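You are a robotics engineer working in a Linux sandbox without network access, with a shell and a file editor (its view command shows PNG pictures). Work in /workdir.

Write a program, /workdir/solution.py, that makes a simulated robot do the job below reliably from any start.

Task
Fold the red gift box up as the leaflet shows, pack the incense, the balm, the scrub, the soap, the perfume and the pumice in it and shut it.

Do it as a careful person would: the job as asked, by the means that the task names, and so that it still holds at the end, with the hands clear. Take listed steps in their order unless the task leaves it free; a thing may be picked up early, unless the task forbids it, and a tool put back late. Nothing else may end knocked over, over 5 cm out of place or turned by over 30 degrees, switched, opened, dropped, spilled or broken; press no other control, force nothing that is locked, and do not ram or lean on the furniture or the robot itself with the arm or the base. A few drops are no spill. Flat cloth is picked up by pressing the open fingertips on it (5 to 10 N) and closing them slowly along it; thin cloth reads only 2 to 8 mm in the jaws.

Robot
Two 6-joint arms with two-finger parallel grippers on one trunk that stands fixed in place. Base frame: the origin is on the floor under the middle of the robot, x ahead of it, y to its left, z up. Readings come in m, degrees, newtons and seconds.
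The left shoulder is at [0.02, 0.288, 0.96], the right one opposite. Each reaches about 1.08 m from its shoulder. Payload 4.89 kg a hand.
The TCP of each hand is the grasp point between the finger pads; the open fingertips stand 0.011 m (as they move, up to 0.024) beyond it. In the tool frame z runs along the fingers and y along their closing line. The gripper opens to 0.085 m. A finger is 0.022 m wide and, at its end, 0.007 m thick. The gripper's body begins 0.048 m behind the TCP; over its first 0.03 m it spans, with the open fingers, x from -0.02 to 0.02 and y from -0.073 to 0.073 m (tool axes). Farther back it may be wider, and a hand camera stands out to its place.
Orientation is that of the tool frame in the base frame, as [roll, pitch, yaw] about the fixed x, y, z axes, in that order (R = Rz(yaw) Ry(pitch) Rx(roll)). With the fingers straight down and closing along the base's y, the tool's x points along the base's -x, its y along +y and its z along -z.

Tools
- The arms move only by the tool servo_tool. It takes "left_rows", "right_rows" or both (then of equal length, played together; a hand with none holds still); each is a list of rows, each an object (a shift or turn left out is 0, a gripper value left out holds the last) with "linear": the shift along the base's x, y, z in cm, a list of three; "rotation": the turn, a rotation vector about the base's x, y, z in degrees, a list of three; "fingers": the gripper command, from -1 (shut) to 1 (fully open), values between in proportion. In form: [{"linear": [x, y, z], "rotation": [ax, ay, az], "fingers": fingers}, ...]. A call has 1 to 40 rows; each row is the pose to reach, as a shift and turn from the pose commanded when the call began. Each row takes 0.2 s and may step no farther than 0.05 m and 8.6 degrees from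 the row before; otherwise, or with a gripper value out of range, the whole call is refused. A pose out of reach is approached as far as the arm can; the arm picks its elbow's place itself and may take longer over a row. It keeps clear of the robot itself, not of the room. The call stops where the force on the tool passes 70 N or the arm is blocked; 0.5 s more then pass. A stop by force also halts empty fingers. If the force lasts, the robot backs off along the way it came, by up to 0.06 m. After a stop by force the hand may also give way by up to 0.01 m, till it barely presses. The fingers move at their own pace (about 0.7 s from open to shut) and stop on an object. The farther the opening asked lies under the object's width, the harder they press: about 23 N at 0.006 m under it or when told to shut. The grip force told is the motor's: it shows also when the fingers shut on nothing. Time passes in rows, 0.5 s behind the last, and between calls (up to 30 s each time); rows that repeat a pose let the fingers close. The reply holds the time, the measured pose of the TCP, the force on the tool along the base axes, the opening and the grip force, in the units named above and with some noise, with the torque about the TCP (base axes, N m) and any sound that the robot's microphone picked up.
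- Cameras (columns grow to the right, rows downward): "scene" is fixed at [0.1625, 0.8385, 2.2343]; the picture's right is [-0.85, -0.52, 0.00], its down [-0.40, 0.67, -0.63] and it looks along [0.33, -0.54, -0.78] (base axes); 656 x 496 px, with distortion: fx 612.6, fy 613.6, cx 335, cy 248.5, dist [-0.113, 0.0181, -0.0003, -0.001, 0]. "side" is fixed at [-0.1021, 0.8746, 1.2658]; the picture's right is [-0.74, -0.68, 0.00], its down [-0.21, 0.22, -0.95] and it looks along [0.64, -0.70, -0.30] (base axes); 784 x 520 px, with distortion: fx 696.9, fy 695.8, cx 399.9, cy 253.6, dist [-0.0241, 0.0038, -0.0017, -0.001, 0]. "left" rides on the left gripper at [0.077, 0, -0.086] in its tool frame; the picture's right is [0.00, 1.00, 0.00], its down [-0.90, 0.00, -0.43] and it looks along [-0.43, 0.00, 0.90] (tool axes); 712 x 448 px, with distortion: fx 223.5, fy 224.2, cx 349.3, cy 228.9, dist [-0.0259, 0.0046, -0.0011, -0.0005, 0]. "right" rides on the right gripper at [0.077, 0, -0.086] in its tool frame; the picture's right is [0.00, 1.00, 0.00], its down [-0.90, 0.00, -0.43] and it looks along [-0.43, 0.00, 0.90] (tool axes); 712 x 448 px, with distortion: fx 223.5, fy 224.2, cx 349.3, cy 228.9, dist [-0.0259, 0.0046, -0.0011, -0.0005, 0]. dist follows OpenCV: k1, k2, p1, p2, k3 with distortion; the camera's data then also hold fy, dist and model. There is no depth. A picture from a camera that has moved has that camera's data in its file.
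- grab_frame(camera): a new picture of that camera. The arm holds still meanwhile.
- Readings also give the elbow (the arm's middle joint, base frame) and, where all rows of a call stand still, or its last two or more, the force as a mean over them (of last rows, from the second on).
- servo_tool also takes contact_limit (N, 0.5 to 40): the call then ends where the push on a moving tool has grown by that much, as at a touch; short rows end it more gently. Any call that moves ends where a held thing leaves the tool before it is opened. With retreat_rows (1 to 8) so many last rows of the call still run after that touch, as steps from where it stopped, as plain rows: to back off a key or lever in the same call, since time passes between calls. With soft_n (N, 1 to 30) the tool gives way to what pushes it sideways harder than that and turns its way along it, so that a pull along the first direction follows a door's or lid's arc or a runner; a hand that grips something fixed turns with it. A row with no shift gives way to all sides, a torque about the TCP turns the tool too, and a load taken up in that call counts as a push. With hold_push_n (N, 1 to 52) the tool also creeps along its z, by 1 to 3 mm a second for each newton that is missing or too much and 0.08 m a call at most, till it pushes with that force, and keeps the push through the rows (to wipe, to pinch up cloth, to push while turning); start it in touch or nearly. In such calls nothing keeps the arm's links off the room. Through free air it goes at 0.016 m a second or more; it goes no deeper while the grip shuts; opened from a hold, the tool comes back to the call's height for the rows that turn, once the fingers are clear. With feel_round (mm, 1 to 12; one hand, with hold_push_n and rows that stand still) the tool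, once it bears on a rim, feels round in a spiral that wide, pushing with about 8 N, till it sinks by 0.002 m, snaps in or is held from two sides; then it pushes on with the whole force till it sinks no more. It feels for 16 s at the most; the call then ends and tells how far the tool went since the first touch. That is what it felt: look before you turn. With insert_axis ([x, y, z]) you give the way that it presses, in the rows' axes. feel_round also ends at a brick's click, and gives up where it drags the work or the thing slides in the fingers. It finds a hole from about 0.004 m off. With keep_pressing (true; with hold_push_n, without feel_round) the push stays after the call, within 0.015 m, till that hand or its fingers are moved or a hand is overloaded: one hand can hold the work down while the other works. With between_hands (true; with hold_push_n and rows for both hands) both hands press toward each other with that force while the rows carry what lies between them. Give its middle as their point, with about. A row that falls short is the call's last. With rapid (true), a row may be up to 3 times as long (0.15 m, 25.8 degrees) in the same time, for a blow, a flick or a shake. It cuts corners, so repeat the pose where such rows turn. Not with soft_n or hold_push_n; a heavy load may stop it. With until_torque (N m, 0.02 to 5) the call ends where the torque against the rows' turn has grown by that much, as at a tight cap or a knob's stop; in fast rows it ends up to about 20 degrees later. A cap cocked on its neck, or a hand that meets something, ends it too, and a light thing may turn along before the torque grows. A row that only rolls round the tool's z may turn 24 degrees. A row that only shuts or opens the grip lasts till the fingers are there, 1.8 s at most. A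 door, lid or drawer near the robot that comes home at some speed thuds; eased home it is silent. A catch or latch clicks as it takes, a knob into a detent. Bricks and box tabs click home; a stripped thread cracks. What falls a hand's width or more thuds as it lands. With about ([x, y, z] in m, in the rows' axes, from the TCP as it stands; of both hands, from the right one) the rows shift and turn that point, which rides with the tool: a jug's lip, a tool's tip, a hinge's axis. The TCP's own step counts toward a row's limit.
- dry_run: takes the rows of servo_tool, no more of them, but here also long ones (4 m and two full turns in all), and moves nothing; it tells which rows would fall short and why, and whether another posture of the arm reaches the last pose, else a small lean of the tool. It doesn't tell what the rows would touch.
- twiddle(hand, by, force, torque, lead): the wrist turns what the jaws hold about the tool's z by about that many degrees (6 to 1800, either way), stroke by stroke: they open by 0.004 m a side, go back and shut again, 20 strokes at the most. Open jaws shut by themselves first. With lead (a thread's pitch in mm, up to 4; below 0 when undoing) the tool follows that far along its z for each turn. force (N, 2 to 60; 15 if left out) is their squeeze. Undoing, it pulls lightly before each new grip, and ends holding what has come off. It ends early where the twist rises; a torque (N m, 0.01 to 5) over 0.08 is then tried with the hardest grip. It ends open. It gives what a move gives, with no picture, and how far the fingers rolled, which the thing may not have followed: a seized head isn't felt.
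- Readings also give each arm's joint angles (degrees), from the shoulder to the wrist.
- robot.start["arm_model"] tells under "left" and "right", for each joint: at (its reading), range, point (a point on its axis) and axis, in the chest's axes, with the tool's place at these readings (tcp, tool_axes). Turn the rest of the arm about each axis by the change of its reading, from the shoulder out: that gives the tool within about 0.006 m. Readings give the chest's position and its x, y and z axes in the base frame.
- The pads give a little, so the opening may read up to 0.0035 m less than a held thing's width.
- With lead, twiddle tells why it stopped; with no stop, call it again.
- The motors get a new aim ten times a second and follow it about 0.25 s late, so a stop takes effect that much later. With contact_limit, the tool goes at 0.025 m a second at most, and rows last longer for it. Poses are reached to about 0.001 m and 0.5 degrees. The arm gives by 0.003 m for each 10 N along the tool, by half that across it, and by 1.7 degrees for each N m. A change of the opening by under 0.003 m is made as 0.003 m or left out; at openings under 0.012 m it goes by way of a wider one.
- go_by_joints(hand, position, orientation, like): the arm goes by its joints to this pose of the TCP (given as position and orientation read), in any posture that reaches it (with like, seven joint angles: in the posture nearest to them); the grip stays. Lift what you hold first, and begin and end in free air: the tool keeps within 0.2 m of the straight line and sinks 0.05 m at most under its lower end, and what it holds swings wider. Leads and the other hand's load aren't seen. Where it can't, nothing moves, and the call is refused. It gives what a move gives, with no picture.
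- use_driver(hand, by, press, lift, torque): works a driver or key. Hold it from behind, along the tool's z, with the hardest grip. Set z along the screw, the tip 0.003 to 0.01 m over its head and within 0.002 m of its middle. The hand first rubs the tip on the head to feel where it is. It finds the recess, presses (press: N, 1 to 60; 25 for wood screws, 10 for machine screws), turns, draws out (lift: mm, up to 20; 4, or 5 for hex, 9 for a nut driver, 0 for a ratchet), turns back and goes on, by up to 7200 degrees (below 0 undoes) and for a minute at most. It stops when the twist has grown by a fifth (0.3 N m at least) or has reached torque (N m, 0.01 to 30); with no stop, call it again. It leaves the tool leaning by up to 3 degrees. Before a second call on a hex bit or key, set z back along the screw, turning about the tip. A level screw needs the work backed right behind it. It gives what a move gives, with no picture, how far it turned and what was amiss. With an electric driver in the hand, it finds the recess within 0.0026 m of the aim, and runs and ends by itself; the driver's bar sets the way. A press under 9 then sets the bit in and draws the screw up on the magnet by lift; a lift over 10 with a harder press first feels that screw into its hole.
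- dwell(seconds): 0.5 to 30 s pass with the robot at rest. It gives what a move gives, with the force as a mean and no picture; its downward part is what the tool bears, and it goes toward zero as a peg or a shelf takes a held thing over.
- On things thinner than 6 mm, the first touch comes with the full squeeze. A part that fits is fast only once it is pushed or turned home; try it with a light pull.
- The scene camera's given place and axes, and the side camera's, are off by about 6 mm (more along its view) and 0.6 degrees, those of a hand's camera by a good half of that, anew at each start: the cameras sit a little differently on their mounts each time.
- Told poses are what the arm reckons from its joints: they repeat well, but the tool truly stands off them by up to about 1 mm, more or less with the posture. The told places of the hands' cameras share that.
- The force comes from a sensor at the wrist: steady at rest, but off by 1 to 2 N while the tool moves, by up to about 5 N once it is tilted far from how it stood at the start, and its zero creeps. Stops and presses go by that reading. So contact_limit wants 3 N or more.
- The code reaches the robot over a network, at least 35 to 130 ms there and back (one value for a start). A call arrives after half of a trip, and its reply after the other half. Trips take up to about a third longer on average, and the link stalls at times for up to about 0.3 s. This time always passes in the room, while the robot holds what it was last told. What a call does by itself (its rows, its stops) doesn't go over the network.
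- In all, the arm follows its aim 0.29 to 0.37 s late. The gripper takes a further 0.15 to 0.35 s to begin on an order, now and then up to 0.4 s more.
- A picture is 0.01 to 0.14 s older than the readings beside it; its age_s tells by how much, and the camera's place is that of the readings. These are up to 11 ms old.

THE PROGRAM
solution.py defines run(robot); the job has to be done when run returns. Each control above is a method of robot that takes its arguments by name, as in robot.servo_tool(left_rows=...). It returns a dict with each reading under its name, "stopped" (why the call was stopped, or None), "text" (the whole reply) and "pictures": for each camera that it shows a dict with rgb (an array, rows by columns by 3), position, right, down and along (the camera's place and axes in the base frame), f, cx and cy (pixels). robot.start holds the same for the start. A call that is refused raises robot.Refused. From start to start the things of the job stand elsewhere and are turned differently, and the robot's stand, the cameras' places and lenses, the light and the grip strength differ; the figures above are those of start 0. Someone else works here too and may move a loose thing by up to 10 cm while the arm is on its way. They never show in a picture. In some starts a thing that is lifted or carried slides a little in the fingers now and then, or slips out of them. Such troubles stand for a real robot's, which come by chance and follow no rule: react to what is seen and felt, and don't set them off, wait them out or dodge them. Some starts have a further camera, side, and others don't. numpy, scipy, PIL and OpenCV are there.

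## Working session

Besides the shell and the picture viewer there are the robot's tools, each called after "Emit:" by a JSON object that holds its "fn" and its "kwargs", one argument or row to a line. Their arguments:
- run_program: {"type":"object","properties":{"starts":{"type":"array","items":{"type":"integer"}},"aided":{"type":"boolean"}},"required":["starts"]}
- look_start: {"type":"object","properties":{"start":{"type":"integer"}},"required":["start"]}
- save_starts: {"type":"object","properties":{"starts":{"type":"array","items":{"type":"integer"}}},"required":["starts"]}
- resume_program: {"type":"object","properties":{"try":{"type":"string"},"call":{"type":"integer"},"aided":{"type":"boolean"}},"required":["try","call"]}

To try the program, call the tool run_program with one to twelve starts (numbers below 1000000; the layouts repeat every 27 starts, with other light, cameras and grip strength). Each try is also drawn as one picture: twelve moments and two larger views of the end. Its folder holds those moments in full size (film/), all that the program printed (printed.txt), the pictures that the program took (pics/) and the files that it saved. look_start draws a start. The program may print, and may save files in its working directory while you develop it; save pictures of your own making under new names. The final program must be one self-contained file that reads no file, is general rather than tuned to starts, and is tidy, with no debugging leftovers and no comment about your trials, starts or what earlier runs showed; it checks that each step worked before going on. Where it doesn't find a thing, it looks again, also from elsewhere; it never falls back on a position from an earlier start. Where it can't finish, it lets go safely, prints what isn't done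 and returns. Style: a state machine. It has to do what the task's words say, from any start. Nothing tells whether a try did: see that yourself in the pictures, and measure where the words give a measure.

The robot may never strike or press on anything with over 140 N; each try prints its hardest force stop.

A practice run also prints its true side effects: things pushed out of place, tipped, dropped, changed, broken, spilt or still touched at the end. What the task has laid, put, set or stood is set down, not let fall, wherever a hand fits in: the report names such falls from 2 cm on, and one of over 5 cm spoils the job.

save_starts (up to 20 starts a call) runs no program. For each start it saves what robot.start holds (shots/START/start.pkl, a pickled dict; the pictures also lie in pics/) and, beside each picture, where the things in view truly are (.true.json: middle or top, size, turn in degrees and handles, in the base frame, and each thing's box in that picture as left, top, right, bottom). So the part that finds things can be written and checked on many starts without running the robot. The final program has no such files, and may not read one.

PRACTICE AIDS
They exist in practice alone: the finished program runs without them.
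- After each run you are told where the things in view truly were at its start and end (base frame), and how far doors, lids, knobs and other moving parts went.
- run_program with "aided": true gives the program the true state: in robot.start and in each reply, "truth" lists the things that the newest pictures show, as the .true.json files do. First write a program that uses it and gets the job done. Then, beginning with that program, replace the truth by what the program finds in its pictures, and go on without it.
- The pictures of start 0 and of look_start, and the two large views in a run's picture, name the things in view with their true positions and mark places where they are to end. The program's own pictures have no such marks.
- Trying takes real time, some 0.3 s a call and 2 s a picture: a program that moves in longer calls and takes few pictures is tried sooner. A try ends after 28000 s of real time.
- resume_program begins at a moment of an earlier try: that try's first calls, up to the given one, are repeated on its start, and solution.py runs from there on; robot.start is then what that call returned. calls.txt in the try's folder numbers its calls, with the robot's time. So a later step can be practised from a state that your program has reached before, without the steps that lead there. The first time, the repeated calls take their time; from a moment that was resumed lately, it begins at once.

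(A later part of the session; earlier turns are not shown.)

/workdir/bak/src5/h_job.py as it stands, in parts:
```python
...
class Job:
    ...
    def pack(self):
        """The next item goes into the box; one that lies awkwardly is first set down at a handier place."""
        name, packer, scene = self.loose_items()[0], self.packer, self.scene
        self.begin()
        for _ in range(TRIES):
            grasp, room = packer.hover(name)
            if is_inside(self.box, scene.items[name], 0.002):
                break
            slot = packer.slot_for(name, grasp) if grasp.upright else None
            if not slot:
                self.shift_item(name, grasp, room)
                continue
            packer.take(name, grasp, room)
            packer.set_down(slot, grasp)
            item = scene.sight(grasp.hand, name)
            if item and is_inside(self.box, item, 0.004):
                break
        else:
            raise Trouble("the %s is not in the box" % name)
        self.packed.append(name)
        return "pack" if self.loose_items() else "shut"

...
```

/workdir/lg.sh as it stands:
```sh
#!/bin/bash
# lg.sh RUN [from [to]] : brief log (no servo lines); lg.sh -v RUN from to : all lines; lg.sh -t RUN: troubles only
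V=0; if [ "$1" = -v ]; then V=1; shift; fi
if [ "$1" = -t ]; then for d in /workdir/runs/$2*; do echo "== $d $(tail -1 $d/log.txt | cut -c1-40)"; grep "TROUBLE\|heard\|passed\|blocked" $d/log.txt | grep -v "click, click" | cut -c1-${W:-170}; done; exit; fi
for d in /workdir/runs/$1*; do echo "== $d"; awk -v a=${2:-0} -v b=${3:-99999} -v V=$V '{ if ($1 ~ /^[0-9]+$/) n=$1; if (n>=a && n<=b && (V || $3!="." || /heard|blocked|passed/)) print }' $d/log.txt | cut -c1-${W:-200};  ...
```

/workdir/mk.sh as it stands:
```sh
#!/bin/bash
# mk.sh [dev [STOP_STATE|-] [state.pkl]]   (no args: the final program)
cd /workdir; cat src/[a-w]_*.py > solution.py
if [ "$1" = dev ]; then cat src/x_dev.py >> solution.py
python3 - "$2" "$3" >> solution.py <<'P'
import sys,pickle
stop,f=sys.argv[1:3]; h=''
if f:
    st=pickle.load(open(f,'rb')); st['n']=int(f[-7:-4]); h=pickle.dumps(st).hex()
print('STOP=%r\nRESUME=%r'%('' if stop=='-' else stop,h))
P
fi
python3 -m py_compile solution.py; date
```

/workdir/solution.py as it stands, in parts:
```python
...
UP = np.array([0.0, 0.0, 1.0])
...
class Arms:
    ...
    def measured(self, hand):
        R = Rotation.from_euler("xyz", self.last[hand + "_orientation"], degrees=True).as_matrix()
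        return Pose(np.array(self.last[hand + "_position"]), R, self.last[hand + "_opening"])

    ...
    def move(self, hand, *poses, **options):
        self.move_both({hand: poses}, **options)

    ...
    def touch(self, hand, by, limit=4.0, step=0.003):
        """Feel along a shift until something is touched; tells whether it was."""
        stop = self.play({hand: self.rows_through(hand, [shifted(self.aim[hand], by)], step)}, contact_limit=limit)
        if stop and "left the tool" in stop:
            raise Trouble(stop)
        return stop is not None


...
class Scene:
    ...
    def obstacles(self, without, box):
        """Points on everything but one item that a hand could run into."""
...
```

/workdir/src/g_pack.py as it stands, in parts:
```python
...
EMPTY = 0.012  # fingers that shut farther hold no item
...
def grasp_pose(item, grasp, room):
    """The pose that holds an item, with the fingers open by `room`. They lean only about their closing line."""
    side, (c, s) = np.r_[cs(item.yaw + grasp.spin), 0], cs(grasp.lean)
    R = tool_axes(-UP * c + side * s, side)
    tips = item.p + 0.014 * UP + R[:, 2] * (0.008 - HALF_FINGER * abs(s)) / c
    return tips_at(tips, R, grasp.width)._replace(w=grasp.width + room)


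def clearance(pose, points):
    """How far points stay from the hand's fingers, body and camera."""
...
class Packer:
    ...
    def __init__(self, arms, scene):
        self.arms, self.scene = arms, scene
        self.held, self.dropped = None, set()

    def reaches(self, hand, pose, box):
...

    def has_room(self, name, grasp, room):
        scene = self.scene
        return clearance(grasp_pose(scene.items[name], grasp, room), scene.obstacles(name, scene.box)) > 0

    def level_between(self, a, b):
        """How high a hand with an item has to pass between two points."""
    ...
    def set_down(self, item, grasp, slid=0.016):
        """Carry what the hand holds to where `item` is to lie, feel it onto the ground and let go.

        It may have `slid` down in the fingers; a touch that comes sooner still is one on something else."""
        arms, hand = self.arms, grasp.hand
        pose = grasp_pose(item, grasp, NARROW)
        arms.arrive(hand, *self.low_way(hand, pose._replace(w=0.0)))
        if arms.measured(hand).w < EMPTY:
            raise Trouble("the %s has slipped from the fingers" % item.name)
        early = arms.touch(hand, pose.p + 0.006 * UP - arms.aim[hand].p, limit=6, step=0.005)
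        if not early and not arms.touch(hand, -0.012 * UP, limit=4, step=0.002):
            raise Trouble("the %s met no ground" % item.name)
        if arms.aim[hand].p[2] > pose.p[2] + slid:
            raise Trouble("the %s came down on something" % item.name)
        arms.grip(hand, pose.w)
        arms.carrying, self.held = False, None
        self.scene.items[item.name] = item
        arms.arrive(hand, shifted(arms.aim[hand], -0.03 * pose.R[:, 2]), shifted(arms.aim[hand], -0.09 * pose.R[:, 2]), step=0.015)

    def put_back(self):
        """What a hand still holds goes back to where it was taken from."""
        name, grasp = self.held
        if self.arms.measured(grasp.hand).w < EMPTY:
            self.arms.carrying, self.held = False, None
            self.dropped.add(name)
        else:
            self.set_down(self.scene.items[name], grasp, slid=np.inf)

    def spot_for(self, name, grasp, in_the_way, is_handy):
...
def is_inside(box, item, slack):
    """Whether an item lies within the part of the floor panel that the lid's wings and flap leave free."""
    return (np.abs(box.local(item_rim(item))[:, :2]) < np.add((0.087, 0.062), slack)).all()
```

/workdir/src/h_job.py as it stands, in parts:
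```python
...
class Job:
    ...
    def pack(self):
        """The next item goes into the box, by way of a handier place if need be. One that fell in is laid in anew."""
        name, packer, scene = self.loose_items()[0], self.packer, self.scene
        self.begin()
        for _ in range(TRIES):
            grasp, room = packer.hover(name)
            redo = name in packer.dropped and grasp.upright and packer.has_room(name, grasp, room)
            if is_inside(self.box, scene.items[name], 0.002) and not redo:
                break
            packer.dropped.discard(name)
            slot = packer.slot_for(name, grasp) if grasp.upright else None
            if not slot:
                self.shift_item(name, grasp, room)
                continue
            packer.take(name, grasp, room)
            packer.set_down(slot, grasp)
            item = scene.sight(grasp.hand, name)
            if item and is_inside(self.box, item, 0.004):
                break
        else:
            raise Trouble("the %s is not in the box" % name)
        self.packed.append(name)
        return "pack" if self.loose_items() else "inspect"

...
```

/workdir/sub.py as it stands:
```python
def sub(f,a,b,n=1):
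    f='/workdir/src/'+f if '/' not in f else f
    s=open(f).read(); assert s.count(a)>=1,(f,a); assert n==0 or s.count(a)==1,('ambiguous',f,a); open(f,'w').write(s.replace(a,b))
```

```bash
cd /workdir && cat src/d_vision.py; W=220 ./lg.sh -v 050_start3 425 452
```

```text
RED_RATIO = 1.8  # red over green, between the card's and the table's
BLEED = 0.3  # pixels by which blur makes the card look larger


def sample(image, pixels, outside=0):
    x, y = (np.ascontiguousarray(pixels[..., i], np.float32) for i in (0, 1))
    return cv2.remap(image, x, y, cv2.INTER_LINEAR, borderValue=outside)


class View:
    """A picture and its camera. `mounts` holds how each camera truly sits: a turn and a shift in its own axes."""

    def __init__(self, camera, picture, opening, mounts):
        self.camera, self.mounts = camera, mounts
        self.position = np.array(picture["position"])
        self.axes = np.column_stack([picture[key] for key in ("right", "down", "along")])
        self.focal = np.array([picture["f"], picture.get("fy", picture["f"])])
        self.centre = np.array([picture["cx"], picture["cy"]])
        self.distortion = picture.get("dist", np.zeros(5))
        self.rgb = cv2.GaussianBlur(picture["rgb"].astype(np.float32), (0, 0), 0.8) + 2
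        y, x = (np.indices(self.rgb.shape[:2]).T - self.centre[::-1]).T / self.focal[0]
        fingers = (y > 0.135) & (np.abs(x) < (opening / 2 + 0.013) / 0.12 + 1.9 * (y - 0.135)) if camera in HANDS else y > 9
        self.seen = np.float32(~fingers)
        r, g, b = self.rgb.transpose(2, 0, 1)
        red = (r > RED_RATIO * g) & (g < 1.6 * b) & (r > 20)
        bright = g > 0.3 * np.percentile(g, 80)
        self.evidence = np.where(red, 1, -np.float32(bright)) * self.seen

    def eye(self):
        return self.position + self.axes @ self.mounts[self.camera][3:]

    def project(self, points):
        """Pixels of points; those far outside the picture are kept on their side of it."""
        local = (points - self.eye()) @ self.axes @ Rotation.from_rotvec(self.mounts[self.camera][:3]).as_matrix()
        depth = np.maximum(local[..., 2], np.linalg.norm(local[..., :2], axis=-1) * (0.3 if self.camera in HANDS else 0.8))
        x, y = local[..., 0] / depth, local[..., 1] / depth
        k1, k2, p1, p2, k3 = self.distortion
        r2 = x * x + y * y
        radial = 1 + r2 * (k1 + r2 * (k2 + r2 * k3))
        bent = [x * radial + 2 * p1 * x * y + p2 * (r2 + 2 * x * x), y * radial + 2 * p2 * x * y + p1 * (r2 + 2 * y * y)]
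        return np.stack(bent, axis=-1) * self.focal + self.centre

    def silhouette(self, corners):
        mask = np.zeros(self.seen.shape, np.uint8)
        pixels = np.int32(16 * self.project(np.vstack(corners)))
        for panel in np.split(pixels, np.cumsum([len(points) for points in corners])[:-1]):
            cv2.fillConvexPoly(mask, cv2.convexHull(panel), 1, shift=4)
        return mask

    def outline_matches(self, box, reach):
        """The model's edge points on its silhouette, their outward normals, and where red ends along these."""
        turns, points = box.placements()[0][EDGE_PANEL], box.edges()
        face, rim = (np.einsum("nij,nj->ni", turns, normals) for normals in (EDGE_FACE, EDGE_RIM))
        sight = points - self.eye()
        index = np.flatnonzero(np.sum(face * sight, axis=1) * np.sum(rim * sight, axis=1) < 0)
        pixels, along, outward = (self.project((points + 0.001 * by)[index]) for by in (0, np.cross(face, rim), face + rim))
        normals = (along - pixels)[:, ::-1] * (1, -1)
        normals *= (np.sign(np.sum(normals * (outward - pixels), axis=1)) / np.linalg.norm(normals, axis=1))[:, None]
        ray = lambda start, offsets: start[:, None] + normals[:, None] * np.array(offsets)[:, None]
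        offsets = np.arange(-reach, reach + 0.1, 0.5)
        red = sample(self.evidence, ray(pixels, offsets)) > 0.3
        ends = red[:, :-1] & ~red[:, 1:]
        end = pixels + normals * offsets[1:][np.argmin(np.where(ends, np.abs(offsets[1:]), 1e3), axis=1)][:, None]
        good = ends.any(axis=1) & (sample(self.evidence, ray(end, [-3, 4, 6])) * (1, -1, -1) > 0.9).all(axis=1)
        good &= ~sample(self.silhouette(box.corners()), ray(pixels, [3, 5])).any(axis=1)
        green = sample(self.rgb[..., 1], ray(end, np.arange(-3.25, 4.5, 0.5)))
        dark = np.clip((green[:, -1:] - green) / np.maximum(green[:, -1:] - green[:, :1], 1), 0, 1)
        found = end + normals * (0.5 * dark.sum(axis=1, keepdims=True) - 3.5)
        return index[good], normals[good], found[good]


def overlap(box, views):
    """Red pixels under the model's silhouette, less the plainly not red ones."""
    corners = box.corners()
    return sum(np.sum(view.evidence * view.silhouette(corners)) for view in views)


def climb(box, views, strides, halvings):
    """Move the model by ever shorter strides while it covers the red better."""
    best = overlap(box, views)
    for scale in 0.5 ** np.arange(halvings):
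        moved = True
        while moved:
            moved = False
            for key, sign in itertools.product(strides, (1, -1)):
                trial = box.changed({key: sign * scale * strides[key]})
                score = overlap(trial, views)
                if score > best:
                    box, best, moved = trial, score, True
    return box


def fit_outline(box, views, spreads, cameras=(), bleed_spread=0.05, reaches=(12, 6, 3, 2)):
    """Fit the model's outline to the pictures, and with it the mounts of the cameras named.

    `spreads` tells what may change and by about how much, `reaches` within how many pixels edges are sought in
    each round. Returns the box and the number of edge points that agree."""
    mounts, start = views[0].mounts, box
    scale = np.r_[list(spreads.values()), np.tile([0.007] * 3 + [0.004] * 3, len(cameras)), bleed_spread]

    def apply(x):
        values = x * scale
        mounts.update(zip(cameras, values[len(spreads):-1].reshape(-1, 6)))
        return start.changed(dict(zip(spreads, values))), BLEED + values[-1]

    def misses(x):
        box, bleed = apply(x)
        points = box.edges()
        return np.concatenate([np.sum((view.project(points[index]) - found) * normals, axis=1) + bleed
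                               for view, (index, normals, found) in zip(views, matches)])

    x = np.zeros(len(scale))
    for reach in reaches:
        matches = [view.outline_matches(apply(x)[0], reach) for view in views]
        x = least_squares(lambda x: np.r_[misses(x), 0.5 * x], x, loss="cauchy", f_scale=reach / 4, max_nfev=12).x
    return apply(x)[0], int(np.sum(np.abs(misses(x)) < 0.6 * reach))


class Grid:
    """A level patch of the room, seen from above: rows run along x, columns along y."""

    def __init__(self, low, high, cell):
        self.cell = cell
        self.xy = np.stack(np.meshgrid(*(np.arange(a, b, cell) for a, b in zip(low, high)), indexing="ij"), axis=-1)

    def pixels(self, view, z):
        return view.project(np.dstack([self.xy, np.full(self.xy.shape[:2], z)]))


def find_blank(views, table):
    """The flat blank, from the largest red patch on the table."""
    grid = Grid((0.4, -0.8), (1.3, 0.8), 0.005)
    red = sum(sample(view.evidence, grid.pixels(view, table)) for view in views) > 0.5
    count, labels, stats, _ = cv2.connectedComponentsWithStats(np.uint8(red))
    if count < 2:
        raise Trouble("the blank is not in sight")
    patch = grid.xy[labels == 1 + np.argmax(stats[1:, cv2.CC_STAT_AREA])]
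    length = np.linalg.eigh(np.cov(patch.T))[1][:, 1]
    trials = []
    for way in (length, -length):
        box = Box(np.r_[patch.mean(axis=0) - 0.055 * way, table], np.degrees(np.arctan2(way[1], way[0])))
        box = climb(box, views, {"x": 0.02, "y": 0.02, "z": 0.02, "heading": 6}, 3)
        trials.append(fit_outline(box, views, {"x": 0.02, "y": 0.02, "z": 0.02, "heading": 5}, bleed_spread=0.5))
    box, agreeing = max(trials, key=lambda trial: trial[1])
    if agreeing < 80:
        raise Trouble("the red patch doesn't look like the blank")
    return box


class Table:
    """The table top: its height, its front edge's x and its two ends' y."""

    def __init__(self, views, box):
        self.z = box.origin[2]
        grid = Grid((0.4, -1.0), (1.0, 1.0), 0.002)
        x, y = grid.xy[:, 0, 0], grid.xy[0, :, 1]
        plans = [np.where(sample(view.seen * (cv2.dilate(view.evidence, np.ones((9, 9))) < 0.5), grid.pixels(view, self.z))[..., None] > 0.99,
                          np.log(sample(view.rgb, grid.pixels(view, self.z)) + 1), np.nan) for view in views]
        inside = x < box.origin[0]
        self.edge = self.first_step([plan[inside][::-1, np.abs(y) < 0.45] for plan in plans], x[inside][::-1])
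        self.ends = []
        for sign in (-1, 1):
            outer = np.flatnonzero(sign * y > 0.4)[::sign]
            self.ends.append(self.first_step([plan[x > self.edge + 0.01][:, outer].swapaxes(0, 1) for plan in plans], y[outer]))

    def corners(self):
        return (self.edge, self.ends[0]), (self.edge + 0.6, self.ends[1])

    @staticmethod
    def first_step(plans, places):
        """Where, going through the rows, the colour first changes along nearly a whole row."""
        change = np.linalg.norm(np.concatenate([plan[6:] - plan[:-6] for plan in plans], axis=1), axis=2)
        strength = np.array([np.nanpercentile(row, 20) if np.isfinite(row).sum() > 120 else 0 for row in change])
        first = np.flatnonzero(strength > np.clip(0.4 * strength.max(), 0.025, 0.11))
        if not len(first):
            raise Trouble("the table's edge is not in sight")
        near = slice(first[0], first[0] + 8)
        return np.average(places[3:-3][near], weights=strength[near] ** 3)


Kind = namedtuple("Kind", "length width height hue")  # hue: log red/green and log blue/green against the table's
KINDS = {"incense": Kind(0.045, 0.045, 0.022, None),
         "balm": Kind(0.045, 0.045, 0.022, (-0.35, -0.07)),
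         "scrub": Kind(0.045, 0.045, 0.022, (0.04, -0.56)),
         "soap": Kind(0.052, 0.036, 0.020, (0.29, 0.16)),
         "perfume": Kind(0.058, 0.028, 0.022, (0.07, 0.44)),
         "pumice": Kind(0.050, 0.034, 0.019, (-0.05, 0.09))}
GREYS = ("incense", "pumice")
Item = namedtuple("Item", "name p yaw score")  # p: the middle of its underside; yaw: of its length


def is_tin(name):
    return KINDS[name].length == KINDS[name].width


class Colours:
    """Which pixels of a view have an item's colour, and which show bare ground. Labels and glare have the pumice's colour."""

    def __init__(self, view, table, box):
        self.view = view
        log = np.log(view.rgb)
        hue = log[..., [0, 2]] - log[..., 1:2]
        top = Grid((table.edge, table.ends[0]), (table.edge + 0.4, table.ends[1]), 0.004).pixels(view, table.z)
        plain = sample(hue, top)[sample(view.evidence, top) < -0.99]
        hue -= np.median(plain, axis=0) if len(plain) else 0
        near = np.float32((np.abs(hue).max(axis=2) < 0.07) & (view.evidence < 0))[..., None]
        hue -= cv2.blur(hue * near, (101, 101)) / (cv2.blur(near, (101, 101))[..., None] + 0.02)
        around = cv2.morphologyEx(cv2.medianBlur(np.uint8(view.rgb[..., 0].clip(0, 255)), 5), cv2.MORPH_CLOSE, np.ones((91, 91)))
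        dark = view.rgb[..., 0] < 0.5 * around
        card = (view.evidence > 0) & (cv2.dilate(view.silhouette(box.corners()), np.ones((15, 15))) > 0)
        self.masks = {"incense": dark & (np.abs(hue).max(axis=2) < 0.25)}
        for name, kind in list(KINDS.items())[1:]:
            size, (a, b) = np.linalg.norm(kind.hue), unit(kind.hue)
            toward, aside = hue @ (a, b), np.abs(hue @ (-b, a))
            self.masks[name] = (toward > 0.5 * size) & (toward < 1.8 * size + 0.05) & (aside < 0.05 + 0.2 * toward)
        tray = view.silhouette([box.tray()]) > 0
        coloured = np.any([self.masks[name] for name in KINDS if name not in GREYS], axis=0)
        grey = tray & ~coloured & (view.rgb[..., 0] < 1.6 * view.rgb[..., 1])
        for name in GREYS:
            self.masks[name] = np.where(tray, grey, self.masks[name])
        table_top = (np.abs(hue).max(axis=2) < 0.15) & ~self.masks["pumice"]
        self.masks["bare"] = np.where(tray, ~grey, table_top | card)
        self.dark = dark & ~tray

    def plan(self, mask, grid, z):
        """A mask laid on a level; NaN where the camera doesn't see."""
        pixels = grid.pixels(self.view, z)
        return np.where(sample(self.view.seen, pixels) > 0.99, sample(np.float32(mask), pixels), np.nan)

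    def match(self, name, grid, z, yaws):
        """How well the item's top and the bare ground around it match, for each yaw and cell."""
        kind, masks = KINDS[name], self.masks
        body, top = (np.nan_to_num(self.plan(mask, grid, z + kind.height)) for mask in (masks[name], masks[name] | masks["pumice"]))
        lettering = np.ones((int(0.0025 / grid.cell) * 2 + 1,) * 2)
        body, top = (cv2.morphologyEx(plan, cv2.MORPH_CLOSE, lettering) for plan in (body, top))
        ground = masks["bare"] & ~masks[name] & ~(self.dark & (name == "incense"))
        bare = np.nan_to_num(np.fmax(self.plan(ground, grid, z), self.plan(ground, grid, z + kind.height)), nan=0.5)
        half = int(0.045 / grid.cell)
        x, y = np.mgrid[-half:half + 1, -half:half + 1] * grid.cell

        def mean(image, depth):
            kernel = np.float32(np.clip(depth / grid.cell + 0.5, 0, 1))
            return cv2.filter2D(image, -1, kernel / kernel.sum(), borderType=cv2.BORDER_CONSTANT).clip(0, 1)

        scores = []
        for c, s in map(cs, yaws):
            along, across = np.abs(x * c + y * s), np.abs(y * c - x * s)
            depth = kind.width / 2 - np.hypot(x, y) if is_tin(name) else np.minimum(kind.length / 2 - along, kind.width / 2 - across)
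            unlabelled = depth if is_tin(name) else np.minimum(depth, across - 0.3 * kind.width)
            scores.append(mean(bare, np.minimum(-depth, depth + 0.008)) ** 2 * mean(top, depth) * np.sqrt(mean(body, unlabelled)))
        return np.array(scores)


def find_item(name, colours, low, high, z, taken=()):
    """The best match for an item between two corners, away from places that are taken. Steep views count most."""
    def within(grid, low, high):
        return ((grid.xy > low) & (grid.xy < high)).all(axis=2)

    grid, yaws = Grid(np.subtract(low, 0.045), np.add(high, 0.045), 0.002), [0] if is_tin(name) else np.arange(0, 180, 12)
    scores, weights = [], []
    for seen in colours:
        down = seen.view.eye()[2] - z
        steep = down ** 2 / (down ** 2 + np.sum((grid.xy - seen.view.eye()[:2]) ** 2, axis=2))
        weights.append(steep ** 2 * (cv2.erode(sample(seen.view.seen, grid.pixels(seen.view, z + 0.02)), np.ones((15, 15))) > 0.99))
        scores.append(seen.match(name, grid, z, yaws))
    votes = [weight * cv2.dilate(score.max(axis=0), np.ones((7, 7))) for weight, score in zip(weights, scores)]
    total = sum(votes) / (sum(weights) + 0.02) * within(grid, low, high)
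    for place in taken:
        total *= np.linalg.norm(grid.xy - place[:2], axis=2) > 0.027
    cell = np.unravel_index(np.argmax(total), total.shape)
    best = np.argmax([vote[cell] for vote in votes])
    near = scores[best] * within(grid, grid.xy[cell] - 0.007, grid.xy[cell] + 0.007)
    k, i, j = np.unravel_index(np.argmax(near), near.shape)
    place, yaws = grid.xy[i, j], [0] if is_tin(name) else yaws[k] + np.arange(-9, 10, 1.5)
    grid = Grid(place - 0.049, place + 0.049, 0.0007)
    near = colours[best].match(name, grid, z, yaws) * within(grid, place - 0.004, place + 0.004)
    k, i, j = np.unravel_index(np.argmax(near), near.shape)
    return Item(name, np.r_[grid.xy[i, j], z], yaws[k], total[cell])
== /workdir/runs/050_start3
 425   976   . overview<locate l F[-0. -1. -1.] w0.0 r F[ 0. -0. -0.] w0.0  
 427   976 track 2 [0.7531 0.038  0.7401] -90.3 err [ 0.1 -1.2  0.1] -0.27 n290 mv 0.4  
 428   981   . hover<pack l F[-0. -0. -1.] w67.2  
 429   981 sight scrub [0.91  0.261 0.74 ] 0 s0.83 err [2. 0.] 0 uv [-0.155 -0.224  0.   ] 0.6s
 429   981 hover scrub (Grasp(hand='left', spin=180, lean=0, width=0.045, upright=True), 0.022) 1.6s
 429   981 slot (array([0.055, 0.022, 0.003]), -180) 0.1s
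 430   983   . take<pack l F[-0.  0. -1.] w67.2  
 431   986   . touch<take l F[-1. -0. -1.] w67.2  
 432   988   . grip<take l F[-0. -0. -1.] w44.8  
 433   989   . take<pack l F[-0. -0. -1.] w44.8  
 434   990   . take<pack l F[-1. -1. -2.] w44.8 scrub[0.908, 0.261, 0.781] 
 435   995   . set_down<_set l F[ 0.  0. -1.] w44.8 scrub[0.716, 0.036, 0.822] 
 436   997   . set_down<_set l F[-0. -0. -1.] w44.8 scrub[0.699, 0.016, 0.82] 
 437  1000   . touch<set_down l F[-1. -1. -0.] w44.0 scrub[0.697, 0.017, 0.77] 
 438  1002   . touch<set_down l F[-1. -0.  1.] w44.0 scrub[0.697, 0.016, 0.758] 
 439  1008   . set_down<_set l F[ 0. -0. -0.] w44.0 scrub[0.892, 0.241, 0.798] 
 440  1010   . set_down<_set l F[-0.  0. -1.] w44.0 scrub[0.91, 0.261, 0.798] 
 441  1012   . touch<set_down l F[ 0. -0. -1.] w44.0 scrub[0.91, 0.261, 0.767] 
 442  1014   . touch<set_down l F[-0. -1. -0.] w44.0 scrub[0.91, 0.261, 0.755] 
 443  1016   . set_down<_set l F[-0. -0. -2.] w44.0 scrub[0.91, 0.261, 0.798] 
 444  1018   . touch<set_down l F[ 0. -0. -1.] w44.0 scrub[0.91, 0.261, 0.767] 
 445  1020   . touch<set_down l F[ 0. -0.  0.] w44.0 scrub[0.91, 0.261, 0.755] 
 446  1023   . set_down<_set l F[-0. -0. -1.] w44.0 scrub[0.91, 0.261, 0.798] 
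 447  1025   . touch<set_down l F[-0.  0. -1.] w44.0 scrub[0.911, 0.261, 0.767] 
 448  1027   . touch<set_down l F[0. 0. 0.] w44.0 scrub[0.911, 0.261, 0.756] row 6 (left hand): TOUCH as much
 449  1028   . grip<set_down l F[ 0.  0. -0.] w51.6 scrub[0.911, 0.26, 0.751] 
 450  1030   . set_down<_set l F[-1. -1. -0.] w51.6  
 450  1030 set scrub {'name': 'scrub', 'centre': [0.911, 0.26, 0.751], 'size': [0.045, 0.045, 0.022], 'yaw': 27.0, 'tilt': 0, 'foot_top_z': [0.74, 0.762]}
 451  1034   . touch<withdraw l F[-0. -1. -1.] w51.6  
 451  1034 TROUBLE pack the scrub met no ground -> survey
 452  1038   . overview<survey l F[-0. -0. -1.] w0.0 r F[ 0. -0.  0.] w0.0  
```

```bash
cd /workdir && ls runs/050_start3 | head -30; grep -n -E "^ *(43[3-9]|44[0-9]) " runs/050_start3/calls.txt | cut -c1-260; cat src/x_dev.py; cat dev/hook1.py
```

```text
calls.txt
film
film.png
log.txt
pics
printed.txt
solution.py
state_255.pkl
state_265.pkl
state_280.pkl
state_304.pkl
state_312.pkl
state_319.pkl
state_329.pkl
state_346.pkl
state_363.pkl
state_382.pkl
state_406.pkl
state_423.pkl
state_458.pkl
state_475.pkl
state_492.pkl
state_515.pkl
state_530.pkl
state_535.pkl
state_551.pkl
state_554.pkl
state_584.pkl
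433:433 988.8 s servo_tool
434:434 989.8 s servo_tool
435:435 995.4 s servo_tool
436:436 997.2 s servo_tool
437:437 1000.4 s servo_tool
438:438 1002.3 s servo_tool
439:439 1007.9 s servo_tool
440:440 1009.8 s servo_tool
441:441 1012.0 s servo_tool
442:442 1013.8 s servo_tool
443:443 1016.3 s servo_tool
444:444 1018.3 s servo_tool
445:445 1020.2 s servo_tool
446:446 1022.6 s servo_tool
447:447 1024.6 s servo_tool
448:448 1026.8 s servo_tool
449:449 1028.1 s servo_tool


# ---- dev only ----
import time, pickle
np.set_printoptions(precision=4,suppress=True,linewidth=200)
SHORT={'right side':'rs','left side':'ls','right front ear':'rfe','left front ear':'lfe','right back ear':'rbe','left back ear':'lbe','front wall':'fw','wall top':'wt','inner wall':'iw','back wall':'bw','lid':'lid','lid flap':'flap','right lid wing':'rw','left lid wing':'lw'}
PIV={'right side':(.1015,0),'left side':(-.1015,0),'right front ear':(.1266,-.0783),'left front ear':(-.1266,-.0783),'right back ear':(.1266,.0783),'left back ear':(-.1266,.0783),'front wall':(0,-.0815),'wall top':(0,-.1306),'inner wall':(0,-.1374),'back wall':(0,.0815),'lid':(0,.1305),'lid flap':(0,.2835),'right lid wing':(.097,.2072),'left lid wing':(-.097,.2072)}
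TRUE={}; LOG=open('log.txt','w'); NOW={'t':0,'n':0}
def log(*a): print('%4d %5.0f'%(NOW['n'],NOW['t']),*a,file=LOG,flush=True)
def note(r):
    NOW['n']+=1; NOW['t']=r.get('time',NOW['t']); t=r.get('truth') or []
    if isinstance(t,dict): t=t.get('things',t)
    NOW['new']={x['name'].replace('red gift box ','').replace('red gift ',''):x for x in t}; TRUE.update(NOW['new'])
def angles(T): return ' '.join(f"{s}={T[n]['now']:.0f}" for n,s in SHORT.items() if n in T and abs(T[n]['now'])>0.7)
def true_box():
    T=NOW['new']; b=TRUE['box']; a=np.radians(b['yaw']); c=np.array(b['centre'][:2])
    N=[n for n in PIV if n in T and T[n]['pivot'][2]<0.7445 and not ('ear' in n)]
    P=np.array([(0,0)]+[PIV[n] for n in N]); Q=np.array([c]+[T[n]['pivot'][:2] for n in N])
    x=least_squares(lambda x: np.r_[(P@turn(UP,np.degrees(x[2]))[:2,:2].T+x[:2]-Q).ravel(),0.06*(x[2]-a)],np.r_[c,a]).x
    return Box([x[0],x[1],0.74],np.degrees(x[2])+90)
PREV={}
def DELTA(b):
    out=[]
    now=(tuple(b.get('centre',())),b.get('yaw'))
    if PREV.get('box')!=now: out.append('box%s %s t%s'%(list(now[0]),now[1],b.get('tilt'))); PREV['box']=now
    for n,s in SHORT.items():
        if n in NOW['new'] and abs(NOW['new'][n]['now']-PREV.get(n,0))>1.5: PREV[n]=NOW['new'][n]['now']; out.append('%s=%.0f'%(s,PREV[n]))
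    for n in KINDS:
        if n in NOW['new']:
            c=np.array(NOW['new'][n]['centre'])
            if n in PREV and np.linalg.norm(c-PREV[n])>0.0025: out.append('%s%s'%(n,c.tolist())); PREV[n]=c
            PREV.setdefault(n,c)
    return ' '.join(out)
class Spy:
    def __init__(s,r): s.r=r; s.start=r.start; s.Refused=r.Refused; s.job=None
    def grab_frame(s,**k):
        r=s.r.grab_frame(**k); note(r); return r
    def servo_tool(s,**k):
        r=s.r.servo_tool(**k); note(r)
        import inspect
        who='<'.join([f.function for f in inspect.stack(0)[2:9] if f.function not in ('play','move','move_both','arrive','run','wrapped','<module>','_run_code','_run_module_code','run_path')][:2])
        H=[h for h in HANDS if h+'_rows' in k]; b=TRUE.get('box',{}); ax=s.job.box.axes if s.job and s.job.box else np.eye(3)
        log('  .',who,*['%s F%s w%.1f'%(h[0],np.round(np.array(r.get(h+'_mean force') or r[h+'_ft_force'])@ax,0),1000*r[h+'_opening']) for h in H],DELTA(b),(r['stopped'] or '')[:70].replace('stopped in ','').replace('the force on the tool changed by as much as was asked','TOUCH').replace('the force on the tool changed by','TOUCH'),*[l for l in r['text'].split('\n') if 'heard' in l])
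        return r
def spy(cls,name,after):
    f=getattr(cls,name)
    def wrapped(self,*a,**k):
        t=time.time(); r=f(self,*a,**k); after(self,r,a,time.time()-t); return r
    setattr(cls,name,wrapped)
def both(b):
    n,f=('right','left') if b.V[1]<0 else ('left','right')
    for k,v in b.angles.items():
        name=k.replace('near',n).replace('far',f).replace('wing','lid wing').replace('flap','lid flap')
        if name in TRUE: yield k,v,TRUE[name]['now']
_fit=fit_outline
def fit_outline(*a,**k):
    r=_fit(*a,**k); NOW['agree']=NOW.get('agree',[])[-3:]+[r[1]]; return r
def a_track(s,r,a,dt):
    b=s.box; e=''
    if 'box' in TRUE: t=true_box(); e='err %s %.2f'%((1000*(b.origin-t.origin)).round(1),b.heading-t.heading)
    log('track',len(a[0]),b.origin,'%.1f'%b.heading,e,'n%s mv %.1f'%(max(NOW['agree'][-2:]),1000*r)+(' floor=%d'%b.angles['floor'] if s.rocks else ''),' '.join('%s=%.0f/%.0f'%(k,v,t) for k,v,t in both(b) if abs(v-t)>5 or k in (a[1] if len(a)>1 else ())),'%.1fs'%dt if dt>1 else '')
def ierr(it):
    if it is None: return 'None'
    e=''
    if it.name in TRUE: T=TRUE[it.name]; e=' err %s %.0f'%((1000*(it.p[:2]-T['centre'][:2])).round(0),0 if is_tin(it.name) else (it.yaw-T['yaw']+90)%180-90)
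    return '%s %s %.0f s%.2f%s'%(it.name,it.p.round(3),it.yaw,it.score,e)
spy(Scene,'track',a_track)
spy(Scene,'sight',lambda s,r,a,dt: log('sight',ierr(r),'uv',r and s.box.local(r.p).round(3),'%.1fs'%dt))
spy(Scene,'find_items',lambda s,r,a,dt: log('items','%.1fs'%dt,'table %.4f %.3f'%(s.table.z,s.table.edge),np.round(s.table.ends,3),*['\n           '+ierr(i) for i in s.items.values()]))
spy(Packer,'hover',lambda s,r,a,dt: log('hover',a[0],r,'%.1fs'%dt))
spy(Packer,'spot_for',lambda s,r,a,dt: log('spot',r.p,r.yaw,'%.1fs'%dt))
spy(Packer,'slot_for',lambda s,r,a,dt: log('slot',r and (s.scene.box.local(r.p).round(3),round(r.yaw)),'%.1fs'%dt))
spy(Packer,'set_down',lambda s,r,a,dt: log('set',a[0].name,TRUE.get(a[0].name)))
spy(Job,'after_trouble',lambda s,r,a,dt: log('TROUBLE',a[0],a[1],'->',r))
def save(job,nxt):
    sc=job.scene
    st=dict(state=nxt,mounts=sc.mounts,table=sc.table and vars(sc.table),box=sc.box and (sc.box.origin,sc.box.heading,sc.box.angles),clutter=sc.clutter,items={k:tuple(v) for k,v in sc.items.items()},resume=job.resume,locked=sc.locked,folded=sc.folded,rocks=sc.rocks,packed=job.packed,model=job.arms.robot.start['arm_model'])
    pickle.dump(st,open('state_%03d.pkl'%NOW['n'],'wb')); log('STATE ->',nxt,{c:(1000*m).round(1).tolist() for c,m in sc.mounts.items() if m.any()} if nxt=='align' else '')
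for _n in STATES: spy(Job,_n,lambda s,r,a,dt: save(s,r))
def run(robot):
    robot=Spy(robot); state='survey'
    st=pickle.loads(bytes.fromhex(RESUME)) if RESUME else None
    if st: robot.start.setdefault('arm_model',st['model']); NOW['n']=st['n']
    job=robot.job=Job(robot)
    if st:
        sc=job.scene; state=st['state']; sc.mounts.update(st['mounts']); sc.table=Table.__new__(Table); vars(sc.table).update(st['table'])
        sc.box=Box(*st['box']); sc.clutter=st['clutter']; sc.items={k:Item(*v) for k,v in st['items'].items()}; job.resume=st['resume']; sc.locked=st.get('locked',()); job.packed=st['packed']; sc.calibrated=st['resume']!='calibrate'; sc.rocks=st.get('rocks',False); sc.folded=st.get('folded',st['resume'] in ('pack','shut'))
    if STOP:
        setattr(job,STOP,lambda: None)
    job.run(state)

_nw=Job.near_wing; ONCE=set()
def _near(self):
    if 'a' not in ONCE:
        ONCE.add('a'); self.locate(); b=self.box
        self.folder.tow(Box(b.origin+(0.05,0.03,0),b.heading+9,b.angles)); self.scene.box=b; self.fresh=False
    return _nw(self)
Job.near_wing=_near
_lw=Packer.low_way; _sd=Packer.set_down
def _set(self,item,grasp,**k):
    if item.name in('balm','perfume') and item.name not in ONCE and is_inside(self.scene.box,item,0.01):
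        ONCE.add(item.name); arms=self.arms; pose=grasp_pose(item,grasp,NARROW); way=self.low_way(grasp.hand,pose._replace(w=0.0))
        arms.arrive(grasp.hand,*way); arms.carrying=False
        arms.grip(grasp.hand,0.06); arms.grip(grasp.hand,0.0); arms.move(grasp.hand,arms.aim[grasp.hand],rest=3); arms.carrying=True
        raise Trouble('emulated slip')
    return _sd(self,item,grasp,**k)
Packer.set_down=_set
```

```bash
cd /workdir && cp -r src bak/src9 && python3 - <<'E'
from sub import sub
sub('g_pack.py','''        self.held, self.dropped = None, set()
''','''        self.held = None
''')
sub('g_pack.py','''    def has_room(self, name, grasp, room):
        scene = self.scene
        return clearance(grasp_pose(scene.items[name], grasp, room), scene.obstacles(name, scene.box)) > 0

''','')
sub('g_pack.py','''arms.touch(hand, -0.012 * UP, limit=4, step=0.002)''','''arms.touch(hand, -0.02 * UP, limit=4, step=0.002)''')
sub('g_pack.py','''        name, grasp = self.held
        if self.arms.measured(grasp.hand).w < EMPTY:
            self.arms.carrying, self.held = False, None
            self.dropped.add(name)
        else:
            self.set_down(self.scene.items[name], grasp, slid=np.inf)
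''','''        arms, (name, grasp) = self.arms, self.held
        arms.carrying = False
        arms.move(grasp.hand, arms.aim[grasp.hand], rest=6)
        arms.carrying = arms.measured(grasp.hand).w > EMPTY
        if arms.carrying:
            self.set_down(self.scene.items[name], grasp, slid=np.inf)
        self.held = None
''')
sub('h_job.py','''"""The next item goes into the box, by way of a handier place if need be. One that fell in is laid in anew."""''','''"""The next item goes into the box, by way of a handier place if need be."""''')
sub('h_job.py','''            redo = name in packer.dropped and grasp.upright and packer.has_room(name, grasp, room)
            if is_inside(self.box, scene.items[name], 0.002) and not redo:
                break
            packer.dropped.discard(name)
''','''            if is_inside(self.box, scene.items[name], 0.002):
                break
''')
E
./mk.sh; awk 'length>120' solution.py | wc -l; awk 'length>130' solution.py | wc -l; wc solution.py
```

```text
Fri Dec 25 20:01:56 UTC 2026
62
29
 1675 10438 86653 solution.py
```

```bash
cd /workdir && for f in src/[a-h]_*.py; do awk -v f=$f 'length>120 {print f":"NR": "length}' $f; done | tr '\n' ' '; python3 - <<'E'
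import ast,re,collections
src=open('/workdir/solution.py').read(); t=ast.parse(src)
names=collections.Counter(re.findall(r'[A-Za-z_]\w*',src))
defs=[n.name for n in ast.walk(t) if isinstance(n,(ast.FunctionDef,ast.ClassDef))]
print([d for d in defs if names[d]<2])
for f in ast.walk(t):
    if isinstance(f,ast.FunctionDef):
        st={n.id for n in ast.walk(f) if isinstance(n,ast.Name) and isinstance(n.ctx,ast.Store)}|{a.arg for a in f.args.args}
        ld={n.id for n in ast.walk(f) if isinstance(n,ast.Name) and isinstance(n.ctx,ast.Load)}
        u=st-ld-{'_','self'}
        if u: print(f.name,u)
top={n.id for s in t.body if isinstance(s,ast.Assign) for n in ast.walk(s) if isinstance(n,ast.Name) and isinstance(n.ctx,ast.Store)}
print([n for n in top if names[n]<2])
E
```

```text
src/c_model.py:8: 139 src/c_model.py:21: 123 src/c_model.py:34: 138 src/c_model.py:37: 131 src/c_model.py:38: 134 src/c_model.py:41: 123 src/c_model.py:46: 124 src/c_model.py:82: 122 src/d_vision.py:24: 124 src/d_vision.py:37: 123 src/d_vision.py:42: 121 src/d_vision.py:58: 124 src/d_vision.py:159: 142 src/d_vision.py:166: 128 src/d_vision.py:199: 126 src/d_vision.py:210: 129 src/d_vision.py:235: 132 src/d_vision.py:250: 133 src/d_vision.py:252: 130 src/d_vision.py:261: 122 src/d_vision.py:266: 132 src/e_scene.py:3: 131 src/e_scene.py:30: 123 src/e_scene.py:35: 135 src/e_scene.py:71: 141 src/f_fold.py:4: 133 src/f_fold.py:39: 122 src/f_fold.py:55: 126 src/f_fold.py:144: 140 src/f_fold.py:183: 142 src/f_fold.py:186: 125 src/f_fold.py:203: 139 src/f_fold.py:215: 126 src/f_fold.py:218: 134 src/f_fold.py:286: 123 src/f_fold.py:311: 129 src/f_fold.py:334: 131 src/f_fold.py:337: 121 src/g_pack.py:13: 133 src/g_pack.py:15: 133 src/g_pack.py:54: 147 src/g_pack.py:68: 130 src/g_pack.py:100: 128 src/g_pack.py:143: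 131 src/g_pack.py:159: 130 src/g_pack.py:174: 131 src/g_pack.py:180: 131 src/g_pack.py:182: 129 src/g_pack.py:184: 125 src/h_job.py:5: 123 src/h_job.py:54: 131 src/h_job.py:84: 123 src/h_job.py:91: 124 src/h_job.py:141: 128 src/h_job.py:142: 147 src/h_job.py:205: 121 src/h_job.py:220: 146 src/h_job.py:269: 126 src/h_job.py:276: 128 src/h_job.py:286: 132 src/h_job.py:297: 143 src/h_job.py:317: 135 []
[]
```

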